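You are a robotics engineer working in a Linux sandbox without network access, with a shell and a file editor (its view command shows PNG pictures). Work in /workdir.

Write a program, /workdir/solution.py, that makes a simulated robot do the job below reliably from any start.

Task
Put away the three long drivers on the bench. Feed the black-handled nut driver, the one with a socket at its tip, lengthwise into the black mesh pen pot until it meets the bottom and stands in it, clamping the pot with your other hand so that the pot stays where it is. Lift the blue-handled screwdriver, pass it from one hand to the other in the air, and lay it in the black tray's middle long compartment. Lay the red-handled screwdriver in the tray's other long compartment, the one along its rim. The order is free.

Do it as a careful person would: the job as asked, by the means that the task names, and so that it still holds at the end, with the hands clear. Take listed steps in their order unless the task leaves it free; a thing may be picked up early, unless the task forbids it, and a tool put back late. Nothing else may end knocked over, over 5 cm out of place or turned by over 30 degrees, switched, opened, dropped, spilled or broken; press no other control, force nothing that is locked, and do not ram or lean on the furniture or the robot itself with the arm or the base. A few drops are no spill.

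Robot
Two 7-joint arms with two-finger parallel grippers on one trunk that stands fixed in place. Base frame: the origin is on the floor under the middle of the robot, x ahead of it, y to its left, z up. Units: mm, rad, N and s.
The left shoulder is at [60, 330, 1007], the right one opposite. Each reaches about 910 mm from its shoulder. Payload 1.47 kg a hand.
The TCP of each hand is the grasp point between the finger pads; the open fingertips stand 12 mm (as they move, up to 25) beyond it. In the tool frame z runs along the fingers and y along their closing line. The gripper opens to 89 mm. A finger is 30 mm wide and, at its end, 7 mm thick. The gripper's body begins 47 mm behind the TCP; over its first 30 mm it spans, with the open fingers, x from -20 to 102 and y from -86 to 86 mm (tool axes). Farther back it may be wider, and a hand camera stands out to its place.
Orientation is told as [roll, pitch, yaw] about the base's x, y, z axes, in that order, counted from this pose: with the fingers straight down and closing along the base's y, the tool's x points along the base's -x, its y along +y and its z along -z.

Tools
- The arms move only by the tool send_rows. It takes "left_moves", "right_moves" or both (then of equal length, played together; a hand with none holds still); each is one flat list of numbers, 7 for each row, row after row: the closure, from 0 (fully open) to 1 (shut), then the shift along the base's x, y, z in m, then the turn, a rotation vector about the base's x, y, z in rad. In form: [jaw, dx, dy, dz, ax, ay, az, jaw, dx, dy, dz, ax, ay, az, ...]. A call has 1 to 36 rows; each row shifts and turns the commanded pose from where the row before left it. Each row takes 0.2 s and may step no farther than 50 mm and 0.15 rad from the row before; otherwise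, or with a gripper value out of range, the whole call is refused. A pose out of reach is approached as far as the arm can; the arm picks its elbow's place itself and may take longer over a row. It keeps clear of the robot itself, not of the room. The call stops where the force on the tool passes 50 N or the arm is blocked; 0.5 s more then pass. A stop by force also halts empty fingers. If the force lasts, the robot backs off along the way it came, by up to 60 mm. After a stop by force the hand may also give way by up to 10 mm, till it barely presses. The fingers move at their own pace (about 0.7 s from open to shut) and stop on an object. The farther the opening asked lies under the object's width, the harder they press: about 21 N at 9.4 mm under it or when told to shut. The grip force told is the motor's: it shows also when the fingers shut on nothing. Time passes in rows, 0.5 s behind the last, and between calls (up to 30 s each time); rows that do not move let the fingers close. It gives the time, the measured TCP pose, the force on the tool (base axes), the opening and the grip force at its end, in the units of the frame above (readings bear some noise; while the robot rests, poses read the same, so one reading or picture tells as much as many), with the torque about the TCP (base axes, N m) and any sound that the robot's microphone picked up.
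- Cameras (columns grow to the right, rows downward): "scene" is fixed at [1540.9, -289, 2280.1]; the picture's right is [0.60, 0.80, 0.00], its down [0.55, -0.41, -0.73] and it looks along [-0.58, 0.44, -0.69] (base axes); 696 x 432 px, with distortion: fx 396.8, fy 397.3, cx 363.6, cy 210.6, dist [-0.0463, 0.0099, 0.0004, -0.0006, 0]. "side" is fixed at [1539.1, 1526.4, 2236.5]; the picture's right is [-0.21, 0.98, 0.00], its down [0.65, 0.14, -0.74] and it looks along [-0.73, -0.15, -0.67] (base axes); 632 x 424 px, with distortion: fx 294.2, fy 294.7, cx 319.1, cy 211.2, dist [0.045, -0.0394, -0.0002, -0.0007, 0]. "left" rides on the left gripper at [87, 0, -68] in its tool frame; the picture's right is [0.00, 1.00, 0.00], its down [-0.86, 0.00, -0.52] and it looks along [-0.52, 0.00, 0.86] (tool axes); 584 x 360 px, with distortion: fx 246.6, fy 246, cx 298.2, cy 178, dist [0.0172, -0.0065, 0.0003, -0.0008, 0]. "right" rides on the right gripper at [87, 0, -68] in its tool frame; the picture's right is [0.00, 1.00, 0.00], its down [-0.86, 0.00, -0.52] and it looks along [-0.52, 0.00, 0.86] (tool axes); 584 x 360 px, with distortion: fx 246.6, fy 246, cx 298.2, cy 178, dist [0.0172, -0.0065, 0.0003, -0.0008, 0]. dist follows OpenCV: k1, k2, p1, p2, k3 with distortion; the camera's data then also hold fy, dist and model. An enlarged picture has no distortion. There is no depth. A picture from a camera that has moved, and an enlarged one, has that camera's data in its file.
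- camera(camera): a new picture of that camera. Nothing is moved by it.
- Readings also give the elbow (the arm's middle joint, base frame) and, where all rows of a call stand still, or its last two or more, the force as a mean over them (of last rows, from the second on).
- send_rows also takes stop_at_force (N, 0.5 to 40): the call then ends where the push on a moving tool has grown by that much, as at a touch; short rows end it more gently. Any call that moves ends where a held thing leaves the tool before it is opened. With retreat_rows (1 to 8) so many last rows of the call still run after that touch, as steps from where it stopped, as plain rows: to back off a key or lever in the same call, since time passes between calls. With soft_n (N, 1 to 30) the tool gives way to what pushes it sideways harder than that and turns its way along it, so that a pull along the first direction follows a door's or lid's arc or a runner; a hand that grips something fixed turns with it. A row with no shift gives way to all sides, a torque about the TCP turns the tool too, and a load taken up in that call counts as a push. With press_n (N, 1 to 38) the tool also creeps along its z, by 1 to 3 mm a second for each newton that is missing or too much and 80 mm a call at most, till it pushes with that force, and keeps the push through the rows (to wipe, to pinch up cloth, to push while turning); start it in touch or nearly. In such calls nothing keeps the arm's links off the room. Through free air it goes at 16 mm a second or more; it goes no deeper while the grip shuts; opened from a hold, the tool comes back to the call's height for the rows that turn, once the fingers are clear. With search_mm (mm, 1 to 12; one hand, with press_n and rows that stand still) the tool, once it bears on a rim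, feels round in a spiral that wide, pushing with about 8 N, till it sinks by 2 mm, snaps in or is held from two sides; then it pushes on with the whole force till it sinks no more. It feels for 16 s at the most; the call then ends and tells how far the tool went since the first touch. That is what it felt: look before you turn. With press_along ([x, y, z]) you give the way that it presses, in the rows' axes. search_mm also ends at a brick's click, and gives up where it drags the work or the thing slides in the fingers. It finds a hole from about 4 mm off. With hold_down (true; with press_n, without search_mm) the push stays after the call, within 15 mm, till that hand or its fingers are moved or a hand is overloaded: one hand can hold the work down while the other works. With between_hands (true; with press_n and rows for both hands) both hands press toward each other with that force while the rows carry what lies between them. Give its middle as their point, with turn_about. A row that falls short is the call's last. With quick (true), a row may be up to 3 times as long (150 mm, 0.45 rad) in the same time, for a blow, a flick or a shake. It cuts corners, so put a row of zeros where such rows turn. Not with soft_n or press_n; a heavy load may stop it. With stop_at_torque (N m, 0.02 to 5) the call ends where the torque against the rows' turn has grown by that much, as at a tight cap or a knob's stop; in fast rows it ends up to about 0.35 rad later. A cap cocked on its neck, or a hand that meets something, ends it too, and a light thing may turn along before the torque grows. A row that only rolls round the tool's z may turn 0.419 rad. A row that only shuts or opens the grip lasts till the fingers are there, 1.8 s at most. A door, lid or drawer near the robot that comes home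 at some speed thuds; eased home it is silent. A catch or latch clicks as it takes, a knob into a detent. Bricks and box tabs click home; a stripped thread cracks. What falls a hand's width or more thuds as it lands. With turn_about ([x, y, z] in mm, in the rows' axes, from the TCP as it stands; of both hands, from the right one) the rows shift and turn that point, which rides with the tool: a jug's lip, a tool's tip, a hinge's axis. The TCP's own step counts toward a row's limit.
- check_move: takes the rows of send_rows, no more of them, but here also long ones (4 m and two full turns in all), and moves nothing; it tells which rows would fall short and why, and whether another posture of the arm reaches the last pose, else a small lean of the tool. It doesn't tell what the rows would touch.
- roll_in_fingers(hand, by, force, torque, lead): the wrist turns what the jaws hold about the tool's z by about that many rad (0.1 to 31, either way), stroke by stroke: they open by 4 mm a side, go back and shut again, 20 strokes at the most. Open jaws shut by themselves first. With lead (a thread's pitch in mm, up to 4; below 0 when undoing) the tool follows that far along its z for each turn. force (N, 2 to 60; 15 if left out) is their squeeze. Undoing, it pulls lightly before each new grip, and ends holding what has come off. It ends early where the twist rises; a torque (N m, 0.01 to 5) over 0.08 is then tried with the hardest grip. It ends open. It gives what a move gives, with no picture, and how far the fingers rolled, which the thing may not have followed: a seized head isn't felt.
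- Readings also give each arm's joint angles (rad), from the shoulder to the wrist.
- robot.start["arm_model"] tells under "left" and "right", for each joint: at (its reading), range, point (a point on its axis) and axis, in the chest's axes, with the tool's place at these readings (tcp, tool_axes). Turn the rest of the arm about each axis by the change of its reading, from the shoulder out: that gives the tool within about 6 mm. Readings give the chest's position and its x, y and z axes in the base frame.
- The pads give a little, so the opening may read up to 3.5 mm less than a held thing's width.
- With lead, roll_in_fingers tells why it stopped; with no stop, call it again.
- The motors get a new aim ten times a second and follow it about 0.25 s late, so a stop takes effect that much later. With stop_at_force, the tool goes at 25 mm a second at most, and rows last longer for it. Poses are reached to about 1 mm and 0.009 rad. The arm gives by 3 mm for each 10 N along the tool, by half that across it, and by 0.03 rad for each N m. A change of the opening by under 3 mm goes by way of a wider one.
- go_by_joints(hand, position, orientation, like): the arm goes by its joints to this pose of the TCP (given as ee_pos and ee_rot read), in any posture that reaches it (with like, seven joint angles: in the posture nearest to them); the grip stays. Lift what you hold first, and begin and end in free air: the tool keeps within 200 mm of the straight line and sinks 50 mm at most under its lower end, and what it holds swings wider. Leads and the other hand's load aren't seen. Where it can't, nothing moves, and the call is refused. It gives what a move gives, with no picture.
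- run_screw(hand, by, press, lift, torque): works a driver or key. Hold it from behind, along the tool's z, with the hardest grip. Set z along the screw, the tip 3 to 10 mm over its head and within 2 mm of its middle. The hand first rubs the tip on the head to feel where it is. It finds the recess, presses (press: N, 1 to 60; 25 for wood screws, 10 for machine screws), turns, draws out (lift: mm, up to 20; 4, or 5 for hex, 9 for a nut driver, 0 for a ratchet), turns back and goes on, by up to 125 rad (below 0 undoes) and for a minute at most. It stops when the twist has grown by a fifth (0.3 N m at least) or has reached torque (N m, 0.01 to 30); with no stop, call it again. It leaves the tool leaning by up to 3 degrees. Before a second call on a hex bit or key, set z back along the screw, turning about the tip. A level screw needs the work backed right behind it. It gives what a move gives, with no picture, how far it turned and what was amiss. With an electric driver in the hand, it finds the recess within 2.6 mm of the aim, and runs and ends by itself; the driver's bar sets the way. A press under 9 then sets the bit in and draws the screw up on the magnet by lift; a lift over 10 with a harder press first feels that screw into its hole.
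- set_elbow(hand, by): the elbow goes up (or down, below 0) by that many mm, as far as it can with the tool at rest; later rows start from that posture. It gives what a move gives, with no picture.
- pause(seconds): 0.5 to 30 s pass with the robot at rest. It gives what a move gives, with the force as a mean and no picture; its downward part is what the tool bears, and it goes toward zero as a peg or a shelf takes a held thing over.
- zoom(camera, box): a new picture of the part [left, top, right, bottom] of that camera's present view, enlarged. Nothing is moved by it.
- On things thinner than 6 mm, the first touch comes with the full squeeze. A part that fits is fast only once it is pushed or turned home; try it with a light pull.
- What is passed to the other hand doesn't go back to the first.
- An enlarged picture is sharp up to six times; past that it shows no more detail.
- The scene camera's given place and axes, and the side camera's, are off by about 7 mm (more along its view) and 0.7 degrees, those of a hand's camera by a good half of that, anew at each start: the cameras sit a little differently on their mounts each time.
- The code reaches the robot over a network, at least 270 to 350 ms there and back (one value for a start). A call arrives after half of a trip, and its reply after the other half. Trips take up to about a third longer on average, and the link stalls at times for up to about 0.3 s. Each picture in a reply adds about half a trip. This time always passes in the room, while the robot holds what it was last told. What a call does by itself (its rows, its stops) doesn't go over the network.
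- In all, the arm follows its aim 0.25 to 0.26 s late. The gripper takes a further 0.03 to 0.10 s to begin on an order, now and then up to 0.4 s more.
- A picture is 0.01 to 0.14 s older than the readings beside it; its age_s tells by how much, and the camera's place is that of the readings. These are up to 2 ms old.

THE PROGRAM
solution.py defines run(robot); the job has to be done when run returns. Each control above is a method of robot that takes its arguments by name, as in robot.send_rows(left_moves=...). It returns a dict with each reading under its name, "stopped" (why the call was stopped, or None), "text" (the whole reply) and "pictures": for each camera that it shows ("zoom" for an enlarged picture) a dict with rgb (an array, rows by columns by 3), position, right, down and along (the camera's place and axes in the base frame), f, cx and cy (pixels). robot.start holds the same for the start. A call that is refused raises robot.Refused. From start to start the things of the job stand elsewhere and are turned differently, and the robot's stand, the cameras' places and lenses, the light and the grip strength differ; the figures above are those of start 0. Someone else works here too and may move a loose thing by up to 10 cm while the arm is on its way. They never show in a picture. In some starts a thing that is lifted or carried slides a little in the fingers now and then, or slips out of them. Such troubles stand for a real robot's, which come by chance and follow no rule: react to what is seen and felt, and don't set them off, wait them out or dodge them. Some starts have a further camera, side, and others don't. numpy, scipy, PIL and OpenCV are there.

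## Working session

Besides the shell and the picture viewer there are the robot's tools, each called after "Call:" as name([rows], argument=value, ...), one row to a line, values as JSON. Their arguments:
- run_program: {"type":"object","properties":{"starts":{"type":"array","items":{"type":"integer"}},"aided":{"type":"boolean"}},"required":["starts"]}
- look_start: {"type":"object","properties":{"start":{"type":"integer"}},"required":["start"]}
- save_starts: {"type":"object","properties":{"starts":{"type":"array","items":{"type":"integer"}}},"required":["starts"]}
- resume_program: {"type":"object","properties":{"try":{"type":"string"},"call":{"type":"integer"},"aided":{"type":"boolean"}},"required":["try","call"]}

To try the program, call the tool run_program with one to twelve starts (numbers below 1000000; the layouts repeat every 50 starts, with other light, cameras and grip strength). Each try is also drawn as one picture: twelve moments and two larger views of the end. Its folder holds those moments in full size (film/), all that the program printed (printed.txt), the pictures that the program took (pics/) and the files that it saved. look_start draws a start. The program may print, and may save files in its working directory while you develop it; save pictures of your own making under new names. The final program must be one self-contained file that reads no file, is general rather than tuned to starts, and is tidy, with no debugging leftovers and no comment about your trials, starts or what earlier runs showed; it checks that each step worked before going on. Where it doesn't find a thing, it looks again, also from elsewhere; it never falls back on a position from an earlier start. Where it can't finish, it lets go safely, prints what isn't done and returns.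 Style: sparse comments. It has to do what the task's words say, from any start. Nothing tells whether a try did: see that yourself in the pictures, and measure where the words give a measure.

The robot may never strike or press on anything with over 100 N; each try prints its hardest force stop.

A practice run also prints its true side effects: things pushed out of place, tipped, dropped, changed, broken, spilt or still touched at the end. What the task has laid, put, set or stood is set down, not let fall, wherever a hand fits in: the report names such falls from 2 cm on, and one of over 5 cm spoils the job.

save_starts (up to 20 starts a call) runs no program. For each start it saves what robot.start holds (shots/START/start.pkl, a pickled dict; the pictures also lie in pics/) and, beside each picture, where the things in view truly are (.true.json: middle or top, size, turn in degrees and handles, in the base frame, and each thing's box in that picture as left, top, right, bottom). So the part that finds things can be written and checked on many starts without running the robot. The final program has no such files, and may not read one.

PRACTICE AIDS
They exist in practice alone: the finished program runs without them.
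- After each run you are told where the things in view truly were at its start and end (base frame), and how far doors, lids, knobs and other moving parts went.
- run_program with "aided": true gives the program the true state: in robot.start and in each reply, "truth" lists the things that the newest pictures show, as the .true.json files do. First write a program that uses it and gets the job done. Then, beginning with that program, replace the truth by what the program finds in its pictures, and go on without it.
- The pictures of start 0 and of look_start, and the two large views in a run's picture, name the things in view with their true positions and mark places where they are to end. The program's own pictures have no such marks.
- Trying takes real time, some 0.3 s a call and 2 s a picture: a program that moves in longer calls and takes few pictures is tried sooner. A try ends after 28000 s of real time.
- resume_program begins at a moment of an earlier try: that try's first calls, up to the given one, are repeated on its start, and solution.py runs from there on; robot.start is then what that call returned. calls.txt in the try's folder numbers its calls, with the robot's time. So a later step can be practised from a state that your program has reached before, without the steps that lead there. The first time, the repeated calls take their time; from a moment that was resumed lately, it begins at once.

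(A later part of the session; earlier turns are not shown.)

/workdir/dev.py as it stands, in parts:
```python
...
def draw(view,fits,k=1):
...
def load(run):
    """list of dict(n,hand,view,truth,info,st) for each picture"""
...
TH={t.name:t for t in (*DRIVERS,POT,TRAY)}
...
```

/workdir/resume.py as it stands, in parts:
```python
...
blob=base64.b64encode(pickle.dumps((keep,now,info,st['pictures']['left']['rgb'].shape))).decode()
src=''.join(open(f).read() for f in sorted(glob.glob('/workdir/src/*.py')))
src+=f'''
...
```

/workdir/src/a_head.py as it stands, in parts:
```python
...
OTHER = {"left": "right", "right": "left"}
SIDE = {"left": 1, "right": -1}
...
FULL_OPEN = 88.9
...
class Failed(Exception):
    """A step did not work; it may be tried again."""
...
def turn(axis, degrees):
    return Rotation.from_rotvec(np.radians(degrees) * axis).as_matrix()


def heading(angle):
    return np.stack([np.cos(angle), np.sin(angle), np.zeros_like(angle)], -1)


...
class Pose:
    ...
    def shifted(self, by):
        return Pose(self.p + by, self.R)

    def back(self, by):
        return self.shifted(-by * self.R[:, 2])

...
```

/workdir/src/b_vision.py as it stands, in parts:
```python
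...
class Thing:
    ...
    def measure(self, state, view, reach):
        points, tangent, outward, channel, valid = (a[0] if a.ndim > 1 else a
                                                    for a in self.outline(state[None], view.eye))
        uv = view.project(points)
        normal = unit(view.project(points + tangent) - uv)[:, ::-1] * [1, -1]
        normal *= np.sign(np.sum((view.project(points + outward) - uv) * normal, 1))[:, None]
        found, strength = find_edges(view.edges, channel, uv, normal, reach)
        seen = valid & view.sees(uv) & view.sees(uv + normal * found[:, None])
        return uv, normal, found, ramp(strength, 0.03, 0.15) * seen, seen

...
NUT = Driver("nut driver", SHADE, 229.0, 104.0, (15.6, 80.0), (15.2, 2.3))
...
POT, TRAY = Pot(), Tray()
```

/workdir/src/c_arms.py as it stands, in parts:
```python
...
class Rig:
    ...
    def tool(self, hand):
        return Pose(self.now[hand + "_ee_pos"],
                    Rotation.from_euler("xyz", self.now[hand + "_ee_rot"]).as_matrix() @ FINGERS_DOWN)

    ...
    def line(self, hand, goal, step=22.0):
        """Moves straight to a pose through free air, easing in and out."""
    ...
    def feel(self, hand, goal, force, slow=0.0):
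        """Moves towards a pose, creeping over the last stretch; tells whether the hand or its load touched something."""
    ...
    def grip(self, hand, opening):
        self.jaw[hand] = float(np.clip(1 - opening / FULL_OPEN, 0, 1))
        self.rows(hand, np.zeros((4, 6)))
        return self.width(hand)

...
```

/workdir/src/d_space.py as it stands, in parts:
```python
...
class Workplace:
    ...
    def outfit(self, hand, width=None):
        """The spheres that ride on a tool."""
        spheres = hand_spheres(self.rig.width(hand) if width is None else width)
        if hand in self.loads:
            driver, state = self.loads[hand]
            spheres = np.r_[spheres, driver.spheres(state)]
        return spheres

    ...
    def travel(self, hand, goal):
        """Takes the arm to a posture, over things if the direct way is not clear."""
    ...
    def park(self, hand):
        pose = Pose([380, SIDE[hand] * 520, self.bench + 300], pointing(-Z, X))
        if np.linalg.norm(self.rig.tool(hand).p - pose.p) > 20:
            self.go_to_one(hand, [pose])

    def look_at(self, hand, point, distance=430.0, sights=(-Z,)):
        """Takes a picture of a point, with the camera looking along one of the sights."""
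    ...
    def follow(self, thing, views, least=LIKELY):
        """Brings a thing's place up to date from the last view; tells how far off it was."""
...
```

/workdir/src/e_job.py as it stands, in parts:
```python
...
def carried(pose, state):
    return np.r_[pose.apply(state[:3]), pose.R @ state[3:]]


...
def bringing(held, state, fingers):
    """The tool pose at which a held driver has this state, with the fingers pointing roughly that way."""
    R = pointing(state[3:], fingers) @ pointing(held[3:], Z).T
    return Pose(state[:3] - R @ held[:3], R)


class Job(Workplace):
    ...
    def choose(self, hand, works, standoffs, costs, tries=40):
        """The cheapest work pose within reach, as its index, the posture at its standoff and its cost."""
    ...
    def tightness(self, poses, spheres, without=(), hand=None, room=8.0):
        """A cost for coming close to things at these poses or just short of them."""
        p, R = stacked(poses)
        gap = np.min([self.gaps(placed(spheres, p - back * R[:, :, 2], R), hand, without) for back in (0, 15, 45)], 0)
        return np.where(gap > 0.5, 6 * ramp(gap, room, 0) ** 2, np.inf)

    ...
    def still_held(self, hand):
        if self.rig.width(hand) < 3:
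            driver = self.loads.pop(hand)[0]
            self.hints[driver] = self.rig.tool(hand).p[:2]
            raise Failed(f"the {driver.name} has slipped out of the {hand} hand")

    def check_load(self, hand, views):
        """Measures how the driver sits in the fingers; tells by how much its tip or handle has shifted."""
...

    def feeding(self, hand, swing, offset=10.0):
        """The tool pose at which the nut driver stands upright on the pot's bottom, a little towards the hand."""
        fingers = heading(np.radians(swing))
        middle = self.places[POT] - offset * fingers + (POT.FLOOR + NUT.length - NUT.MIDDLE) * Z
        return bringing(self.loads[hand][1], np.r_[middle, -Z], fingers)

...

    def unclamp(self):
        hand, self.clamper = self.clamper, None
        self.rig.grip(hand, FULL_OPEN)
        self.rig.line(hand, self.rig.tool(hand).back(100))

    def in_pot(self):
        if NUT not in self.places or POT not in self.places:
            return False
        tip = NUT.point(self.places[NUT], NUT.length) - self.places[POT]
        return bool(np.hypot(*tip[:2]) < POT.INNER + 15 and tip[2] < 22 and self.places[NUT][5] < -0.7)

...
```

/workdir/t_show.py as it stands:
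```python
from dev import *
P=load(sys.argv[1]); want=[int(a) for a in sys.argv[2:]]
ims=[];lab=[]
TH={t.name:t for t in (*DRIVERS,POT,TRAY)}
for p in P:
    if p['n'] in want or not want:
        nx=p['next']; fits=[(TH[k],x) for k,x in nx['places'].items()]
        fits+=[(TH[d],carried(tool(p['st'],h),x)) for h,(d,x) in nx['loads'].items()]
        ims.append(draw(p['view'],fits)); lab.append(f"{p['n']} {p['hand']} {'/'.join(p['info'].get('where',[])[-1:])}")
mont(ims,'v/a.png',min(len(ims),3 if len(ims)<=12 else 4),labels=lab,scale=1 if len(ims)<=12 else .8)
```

Call:
resume_program(try="010_start0", call=97, aided=true)

```text
start 0: the program ran to its end; ended at 241 s after 21 calls; force stops 0; side effects: none; picture: runs/012_start0/film.png
truly, at the start (base frame, mm): pen pot middle [610.0, -15.0, 799.0], turned 78.0 degrees; nut driver middle [633.0, 333.0, 765.0], turned -93.0 degrees; instrument stand middle [124.0, 2170.0, 1025.0], turned 0.0 degrees; flat screwdriver middle [550.0, 220.0, 765.0], turned 90.0 degrees; tool tray top [550.0, -316.0, 754.0], turned 0.0 degrees; cross screwdriver middle [470.0, 179.0, 765.0], turned -87.0 degrees; tool tray top [550.0, -243.0, 754.0], turned 0.0 degrees; tool tray middle [550.0, -320.0, 767.0], turned 0.0 degrees
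truly, at the end (base frame, mm): pen pot middle [609.0, -15.0, 799.0], turned 79.0 degrees; nut driver middle [604.0, 22.0, 851.0], turned -80.0 degrees; instrument stand middle [124.0, 2170.0, 1025.0], turned 0.0 degrees; flat screwdriver middle [553.0, -314.0, 762.0], turned 2.0 degrees; tool tray top [550.0, -313.0, 754.0], turned 0.0 degrees; cross screwdriver middle [549.0, -236.0, 769.0], turned -179.0 degrees; tool tray top [550.0, -240.0, 754.0], turned 0.0 degrees; tall capacitor middle [708.0, -110.0, 765.0], turned -90.0 degrees; bolt middle [715.0, -165.0, 759.0], turned 25.0 degrees; tool tray middle [550.0, -317.0, 767.0], turned 0.0 degrees; bolt middle [701.0, -240.0, 759.0], turned 95.0 degrees; 10 ohm cement resistor middle [720.0, -40.0, 755.0], turned 65.0 degrees; slim capacitor middle [785.0, -140.0, 762.0], turned -50.0 degrees; 47 ohm cement resistor middle [775.0, -65.0, 755.0], turned 100.0 degrees; wide capacitor middle [730.0, -290.0, 763.0], turned -10.0 degrees; block battery middle [710.0, 75.0, 774.0], turned 30.0 degrees
```

```bash
cd /workdir && cat runs/012_start0/trace.txt | cut -c1-200; python t_show.py 012 99 101 103 105 107 109 111 118 2>&1 | tail -3
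```

```text
> feed(left)
  98 go_b left t202 [ 580.7  145.5 1077.3] w 33.2 79.4 F [0.5, 0.3, -1.2] g 20.8 q [-0.2  0.2  0.1  2.1  1.6  1.5  0.9] 
  99 camera left
= check_load(left,[View]) -> 11.10 [19.49 -0.33 12.69  1.   -0.01 -0.05] cpu0.1
  100 send left t206 [ 605.9    7.8 1078.3] w 33.2 79.4 F [-0.2, 0.0, -1.0] g 21.6 q [-0.   0.3  0.2  1.9  1.8  1.3  0.8] 
  101 camera left
= check_load(left,[View]) -> 1.10 [19.03 -0.96 13.44  1.   -0.01 -0.05] cpu0.1
  102 send left t208 [ 607.3    9.7 1063.4] w 33.2 79.4 F [-0.3, -0.7, -1.5] g 21.3 q [-0.   0.3  0.2  1.9  1.8  1.3  0.8] 
  103 camera right
  104 send left t215 [606.9  10.  948.3] w 33.2 79.4 F [-0.2, -0.6, -0.9] g 21.3 q [0.  0.6 0.2 1.9 1.8 1.3 0.6] stopped in row 28 (left hand): the force on the tool changed by as much as was asked; t
  105 camera right
  106 send left t219 [600.1  49.8 942.7] w 33.2 79.4 F [0.3, 0.6, -0.6] g 20.1 q [-0.1  0.7  0.2  1.9  1.8  1.6  0.5] 
  107 camera right
  108 send left t221 [599.3  50.2 942.8] w 69.9 79.4 F [0.5, -0.5, 0.8] g 0.1 q [-0.1  0.7  0.2  1.9  1.8  1.6  0.5] 
  109 camera right
  110 send left t224 [577.8 167.4 973.3] w 69.9 79.4 F [0.4, 0.4, 0.4] g 0.1 q [-0.3  0.6  0.1  2.   1.7  1.8  0.5] 
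  111 camera left
  112 camera scene
  113 send right t227 [607.7 -20.7 835.6] w 69.9 88.5 F [0.3, 0.4, -0.6] g 0.1 q [ 0.1  0.7  0.2  1.9  1.8  1.  -2.6] 
  114 send right t230 [ 583.  -114.4  859.9] w 69.9 88.5 F [0.5, 0.0, -0.1] g 0.1 q [-0.1  0.5  0.1  2.1  1.7  1.2 -2.6] 
  115 paus right t234 [ 583.  -114.1  859.9] w 69.9 88.5 F [0.8, -0.8, 0.4] g 0.0 q [-0.1  0.5  0.1  2.1  1.7  1.2 -2.6] 
  116 go_b left t237 [ 379.7  520.  1050. ] w 69.9 88.5 F [-0.7, -0.6, 0.5] g 0.0 q [-0.3 -0.4 -0.2  2.2 -0.1  1.3 -0.5] 
  117 go_b right t241 [ 546.8 -125.  1038.1] w 69.9 88.5 F [0.4, 0.0, 0.7] g 0.0 q [ 0.1 -0.1  0.1  2.2  0.8  0.8 -0.1] 
  118 camera right
= follow(pen pot,[View]) -> 0.69 [610.53 -15.51 752.69] cpu0.0
= follow(nut driver,[View],0.30) -> 35.40 [599.36  52.54 907.24   0.11  -0.56  -0.82] cpu0.0
= in_pot() -> True  cpu0.0
sol:204: RuntimeWarning: invalid value encountered in divide
```

View /workdir/runs/012_start0/film.png

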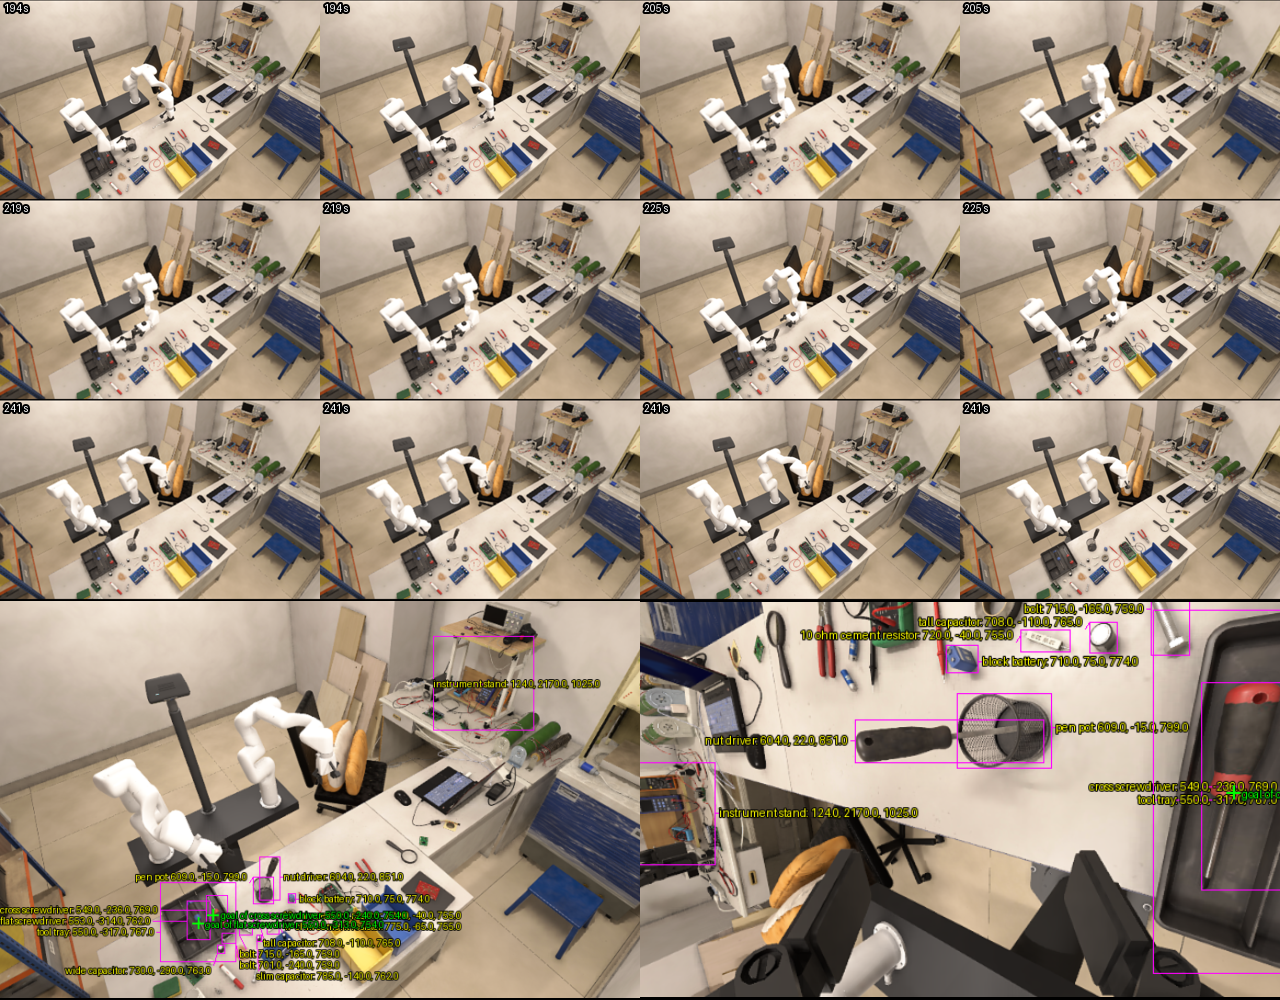

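View /workdir/v/a.png

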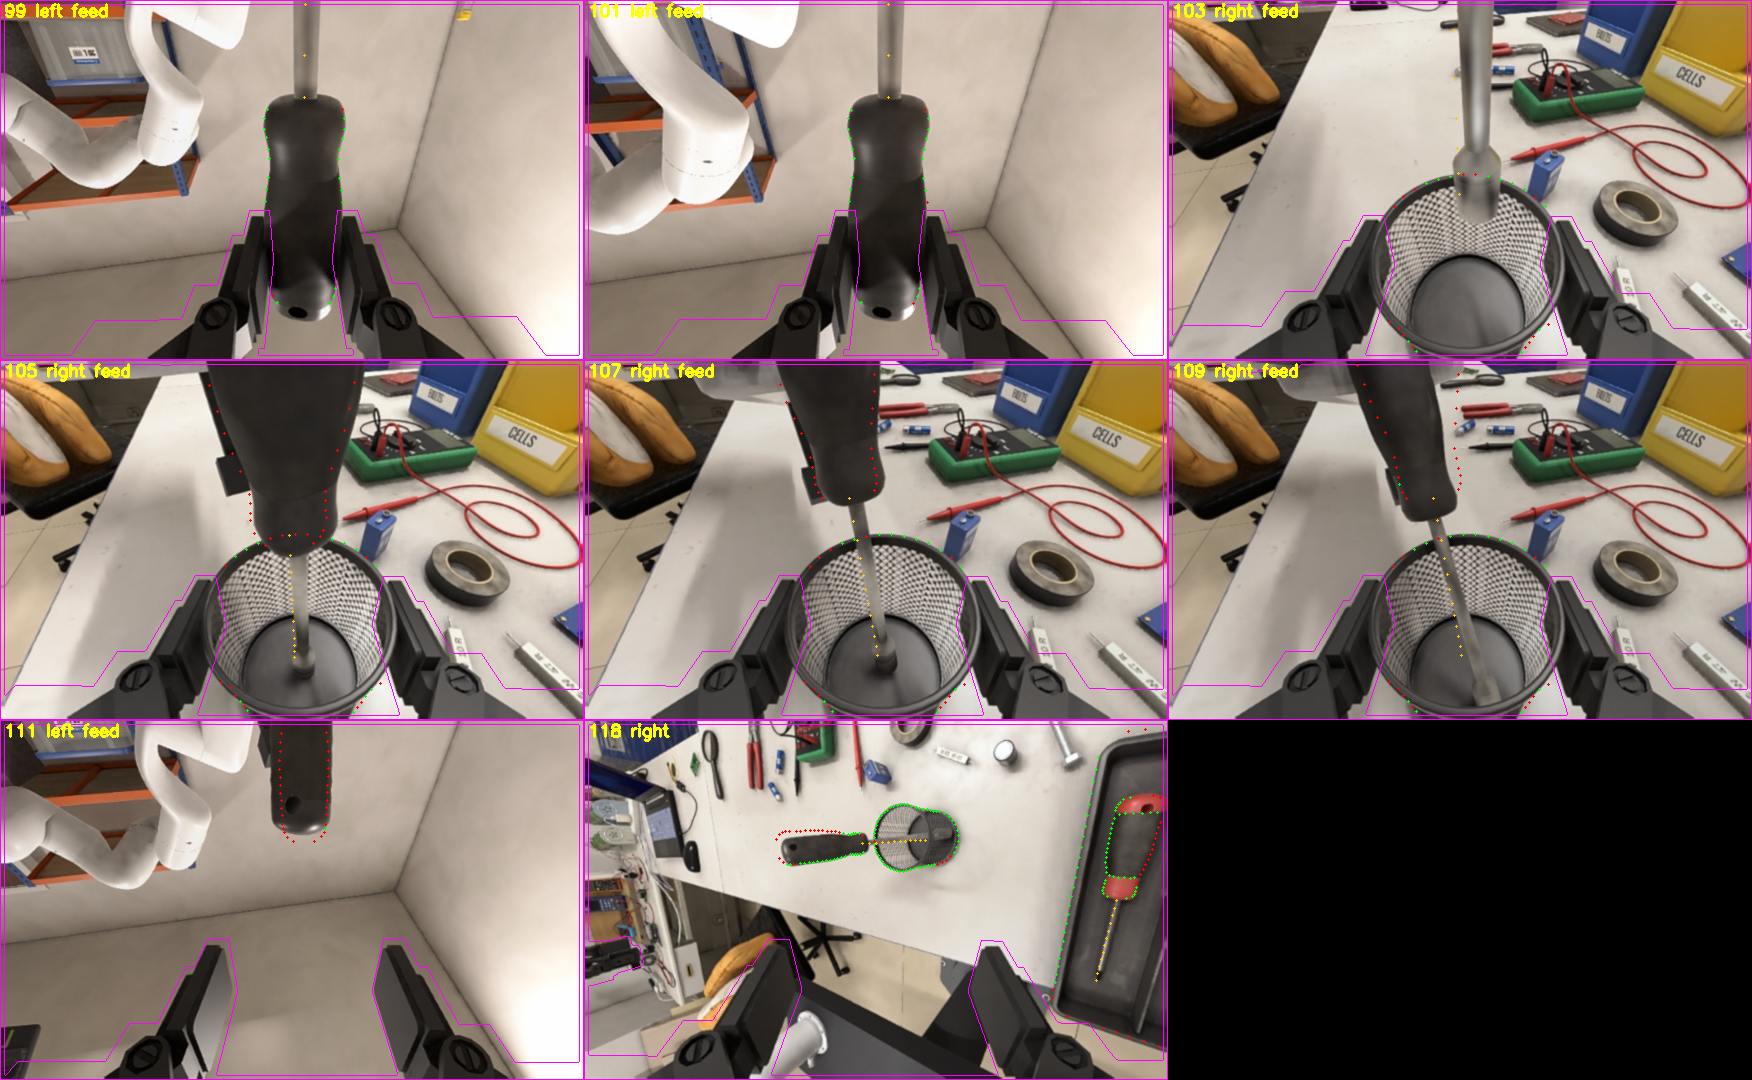

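```bash
cd /workdir && cat > sub.py <<'E'
def sub(f,a,b,n=1):
    s=open(f).read(); assert s.count(a)>=1,(f,a); open(f,'w').write(s.replace(a,b) if n==0 else s.replace(a,b,n))
def between(f,a,b,new):
    s=open(f).read(); i=s.index(a); j=s.index(b,i+1); open(f,'w').write(s[:i]+new+s[j:])
H,V,A,S,J,D=['/workdir/src/'+x for x in('a_head.py','b_vision.py','c_arms.py','d_space.py','e_job.py','z_dev.py')]
E
python - <<'E'
from sub import *
between(J,"    def feeding(","    def unclamp(",'''    def feeding(self, hand, swing, lean=0.0):
        """The tool pose at which the nut driver stands in the pot: upright, or leaning on the rim by the hand."""
        fingers = heading(np.radians(swing))
        up = turn(np.cross(fingers, Z), lean) @ Z
        offset = POT.INNER - 1.5 - POT.HEIGHT * np.tan(np.radians(lean)) if lean else 10.0
        middle = self.places[POT] - offset * fingers + POT.FLOOR * Z + (NUT.length - NUT.MIDDLE) * up
        return bringing(self.loads[hand][1], np.r_[middle, -up], fingers)

    def feed(self, hand):
        swings = np.arange(0, 181, 10) * -SIDE[hand]
        poses = [self.feeding(hand, swing) for swing in swings]
        costs = np.abs(np.abs(swings) - 80) / 60 + self.tightness(poses, self.outfit(hand), [POT], hand, room=25)
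        index, q, _ = self.choose(hand, poses, [pose.shifted((POT.HEIGHT + 30) * Z).back(140) for pose in poses], costs)
        if index is None:
            raise Failed("the nut driver can't be brought over the pen pot")
        swing = swings[index]
        self.travel(hand, q)
        for height in (30, 15):
            self.check_load(hand, [self.rig.view(hand)])
            self.rig.line(hand, self.feeding(hand, swing).shifted((POT.HEIGHT + height) * Z))
        pose = self.feeding(hand, swing)
        touched = self.rig.feel(hand, pose.shifted(-10 * Z), 3, slow=17)
        self.still_held(hand)
        high = self.rig.tool(hand).p[2] - pose.p[2]
        if not touched or high > 30:
            raise Failed("the nut driver did not meet the bottom of the pen pot")
        self.rig.view(OTHER[hand])
        self.rig.feel(hand, self.feeding(hand, swing, 7.0).shifted((high + 0.7) * Z), 4, slow=15)
        self.rig.view(OTHER[hand])
        self.places[NUT] = carried(self.rig.tool(hand), self.loads.pop(hand)[1])
        self.rig.grip(hand, 70)
        self.rig.view(OTHER[hand])
        self.rig.line(hand, self.rig.tool(hand).shifted(-140 * heading(np.radians(swing)) + 30 * Z))
        self.rig.view(OTHER[hand])

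''')
sub(V,"        return state + [0, 0, 0, np.pi]" if False else "        normal *= np.sign(","        normal *= np.sign(")
E
cat > b1.txt <<'E'
job.rig.jaw['right'] = 1 - 60 / FULL_OPEN
job.clamper = 'right'
job.feed('left')
job.unclamp()
job.park('left')
sights = [turn(Z, swing) @ [0, 0.7, -1] for swing in (0, 30, -30)]
view = job.look_at('right', job.places[POT] + 130 * Z, 280, sights)
job.follow(POT, [view])
job.follow(NUT, [view], 0.3)
job.in_pot()
for i in range(2):
    robot.pause(seconds=30)
    job.follow(NUT, [job.rig.view('right')], 0.3)
E
python resume.py 010 97 b1.txt; python -W error - <<'E' 2>&1 | tail -8
from dev import *
P=load('012')
for p in P:
    if p['n']>100:
        draw(p['view'],[(TH[k],x) for k,x in p['next']['places'].items()])
E
```

```text
ok
ResourceWarning: unclosed file <_io.BufferedReader name='/workdir/runs/012_start0/log.pkl'>
Traceback (most recent call last):
  File "<stdin>", line 2, in <module>
  File "/workdir/dev.py", line 47, in load
    out.append(dict(n=n,hand=h,view=View(r['pictures'][h],cams[h],grippers(st)),raw=r.get('truth',[]),truth=truth_of(r.get('truth',[])),info=info or {},st=st,next=L[n+1][3] if n+1<len(L) else info))
                                    ~~~~^^^^^^^^^^^^^^^^^^^^^^^^^^^^^^^^^^^^^^^
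  File "sol", line 204, in __init__
RuntimeWarning: invalid value encountered in divide
```

Call:
resume_program(try="010_start0", call=97, aided=true)

```text
start 0: the program ran to its end; ended at 301 s after 22 calls; force stops 0; side effects: none; picture: runs/013_start0/film.png
truly, at the start (base frame, mm): pen pot middle [610.0, -15.0, 799.0], turned 78.0 degrees; nut driver middle [633.0, 333.0, 765.0], turned -93.0 degrees; instrument stand middle [124.0, 2170.0, 1025.0], turned 0.0 degrees; flat screwdriver middle [550.0, 220.0, 765.0], turned 90.0 degrees; tool tray top [550.0, -316.0, 754.0], turned 0.0 degrees; cross screwdriver middle [470.0, 179.0, 765.0], turned -87.0 degrees; tool tray top [550.0, -243.0, 754.0], turned 0.0 degrees; tool tray middle [550.0, -320.0, 767.0], turned 0.0 degrees
truly, at the end (base frame, mm): pen pot middle [609.0, -15.0, 799.0], turned 79.0 degrees; nut driver middle [606.0, 24.0, 867.0], turned -80.0 degrees; instrument stand middle [124.0, 2170.0, 1025.0], turned 0.0 degrees; flat screwdriver middle [553.0, -314.0, 762.0], turned 2.0 degrees; tool tray top [550.0, -313.0, 754.0], turned 0.0 degrees; cross screwdriver middle [549.0, -236.0, 769.0], turned -179.0 degrees; tool tray top [550.0, -240.0, 754.0], turned 0.0 degrees; tall capacitor middle [708.0, -110.0, 765.0], turned -90.0 degrees; bolt middle [715.0, -165.0, 759.0], turned 25.0 degrees; tool tray middle [550.0, -317.0, 767.0], turned 0.0 degrees; bolt middle [701.0, -240.0, 759.0], turned 95.0 degrees; 10 ohm cement resistor middle [720.0, -40.0, 755.0], turned 65.0 degrees; slim capacitor middle [785.0, -140.0, 762.0], turned -50.0 degrees; 47 ohm cement resistor middle [775.0, -65.0, 755.0], turned 100.0 degrees; wide capacitor middle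 [730.0, -290.0, 763.0], turned -10.0 degrees; block battery middle [710.0, 75.0, 774.0], turned 30.0 degrees
```

```bash
cd /workdir && cat runs/013_start0/trace.txt | cut -c1-200; python t_show.py 013 104 106 108 110 115 119 2>&1 | tail -3
```

```text
> feed(left)
  98 go_b left t202 [ 580.7  145.5 1077.3] w 33.2 79.4 F [0.5, 0.3, -1.2] g 20.8 q [-0.2  0.2  0.1  2.1  1.6  1.5  0.9] 
  99 camera left
= check_load(left,[View]) -> 11.10 [19.49 -0.33 12.69  1.   -0.01 -0.05] cpu0.1
  100 send left t206 [ 605.9    7.8 1078.3] w 33.2 79.4 F [-0.2, 0.0, -1.0] g 21.6 q [-0.   0.3  0.2  1.9  1.8  1.3  0.8] 
  101 camera left
= check_load(left,[View]) -> 1.10 [19.03 -0.96 13.44  1.   -0.01 -0.05] cpu0.1
  102 send left t208 [ 607.3    9.7 1063.4] w 33.2 79.4 F [-0.3, -0.7, -1.5] g 21.3 q [-0.   0.3  0.2  1.9  1.8  1.3  0.8] 
  103 send left t214 [606.7   9.7 948.4] w 33.2 79.4 F [0.2, 0.4, -0.1] g 20.7 q [0.  0.6 0.2 1.9 1.8 1.3 0.6] stopped in row 29 (left hand): the force on the tool changed by as much as was asked; the
  104 camera right
  105 send left t219 [600.7  46.3 946.3] w 33.2 79.4 F [0.3, 0.6, -0.6] g 20.1 q [-0.1  0.6  0.2  2.   1.8  1.5  0.5] 
  106 camera right
  107 send left t221 [600.6  46.2 946.3] w 69.7 79.4 F [0.4, 0.0, 0.4] g 0.0 q [-0.1  0.6  0.2  2.   1.8  1.5  0.5] 
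  108 camera right
  109 send left t225 [575.2 183.  977.7] w 69.7 79.4 F [0.2, 0.2, -0.5] g 0.1 q [-0.3  0.5  0.1  2.1  1.6  1.7  0.6] 
  110 camera right
  111 send right t228 [607.7 -20.7 835.6] w 69.7 88.9 F [0.0, 1.2, -0.2] g 0.0 q [ 0.1  0.7  0.2  1.9  1.8  1.  -2.6] 
  112 send right t230 [ 583.2 -114.6  859.7] w 69.7 88.9 F [0.0, 0.0, 0.5] g 0.0 q [-0.1  0.5  0.1  2.1  1.7  1.2 -2.6] 
  113 go_b left t233 [ 379.4  520.1 1049.9] w 69.7 88.9 F [-0.6, -0.1, -0.4] g 0.1 q [-0.4 -0.4 -0.2  2.2 -0.1  1.3 -0.5] 
  114 go_b right t237 [ 547.2 -124.6 1038.1] w 69.7 88.9 F [-0.9, -0.3, -0.4] g 0.1 q [ 0.1 -0.1  0.1  2.2  0.8  0.8 -0.1] 
  115 camera right
= follow(pen pot,[View]) -> 0.60 [610.35 -15.38 752.72] cpu0.0
= follow(nut driver,[View],0.30) -> 8.28 [605.24  34.54 930.5    0.04  -0.24  -0.97] cpu0.0
= in_pot() -> True  cpu0.0
  116 paus right t269 [ 547.2 -124.5 1038.1] w 69.7 88.9 F [-0.1, -0.6, 0.1] g 0.1 q [ 0.1 -0.1  0.1  2.2  0.8  0.8 -0.1] 
  117 camera right
= follow(nut driver,[View],0.30) -> 0.25 [605.17  34.33 930.56   0.05  -0.24  -0.97] cpu0.0
  118 paus right t300 [ 547.2 -124.5 1038.1] w 69.7 88.9 F [0.3, -0.1, -0.1] g 0.0 q [ 0.1 -0.1  0.1  2.2  0.8  0.8 -0.1] 
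  119 camera right
= follow(nut driver,[View],0.30) -> 0.13 [605.18  34.26 930.61   0.04  -0.24  -0.97] cpu0.0
sol:204: RuntimeWarning: invalid value encountered in divide
```

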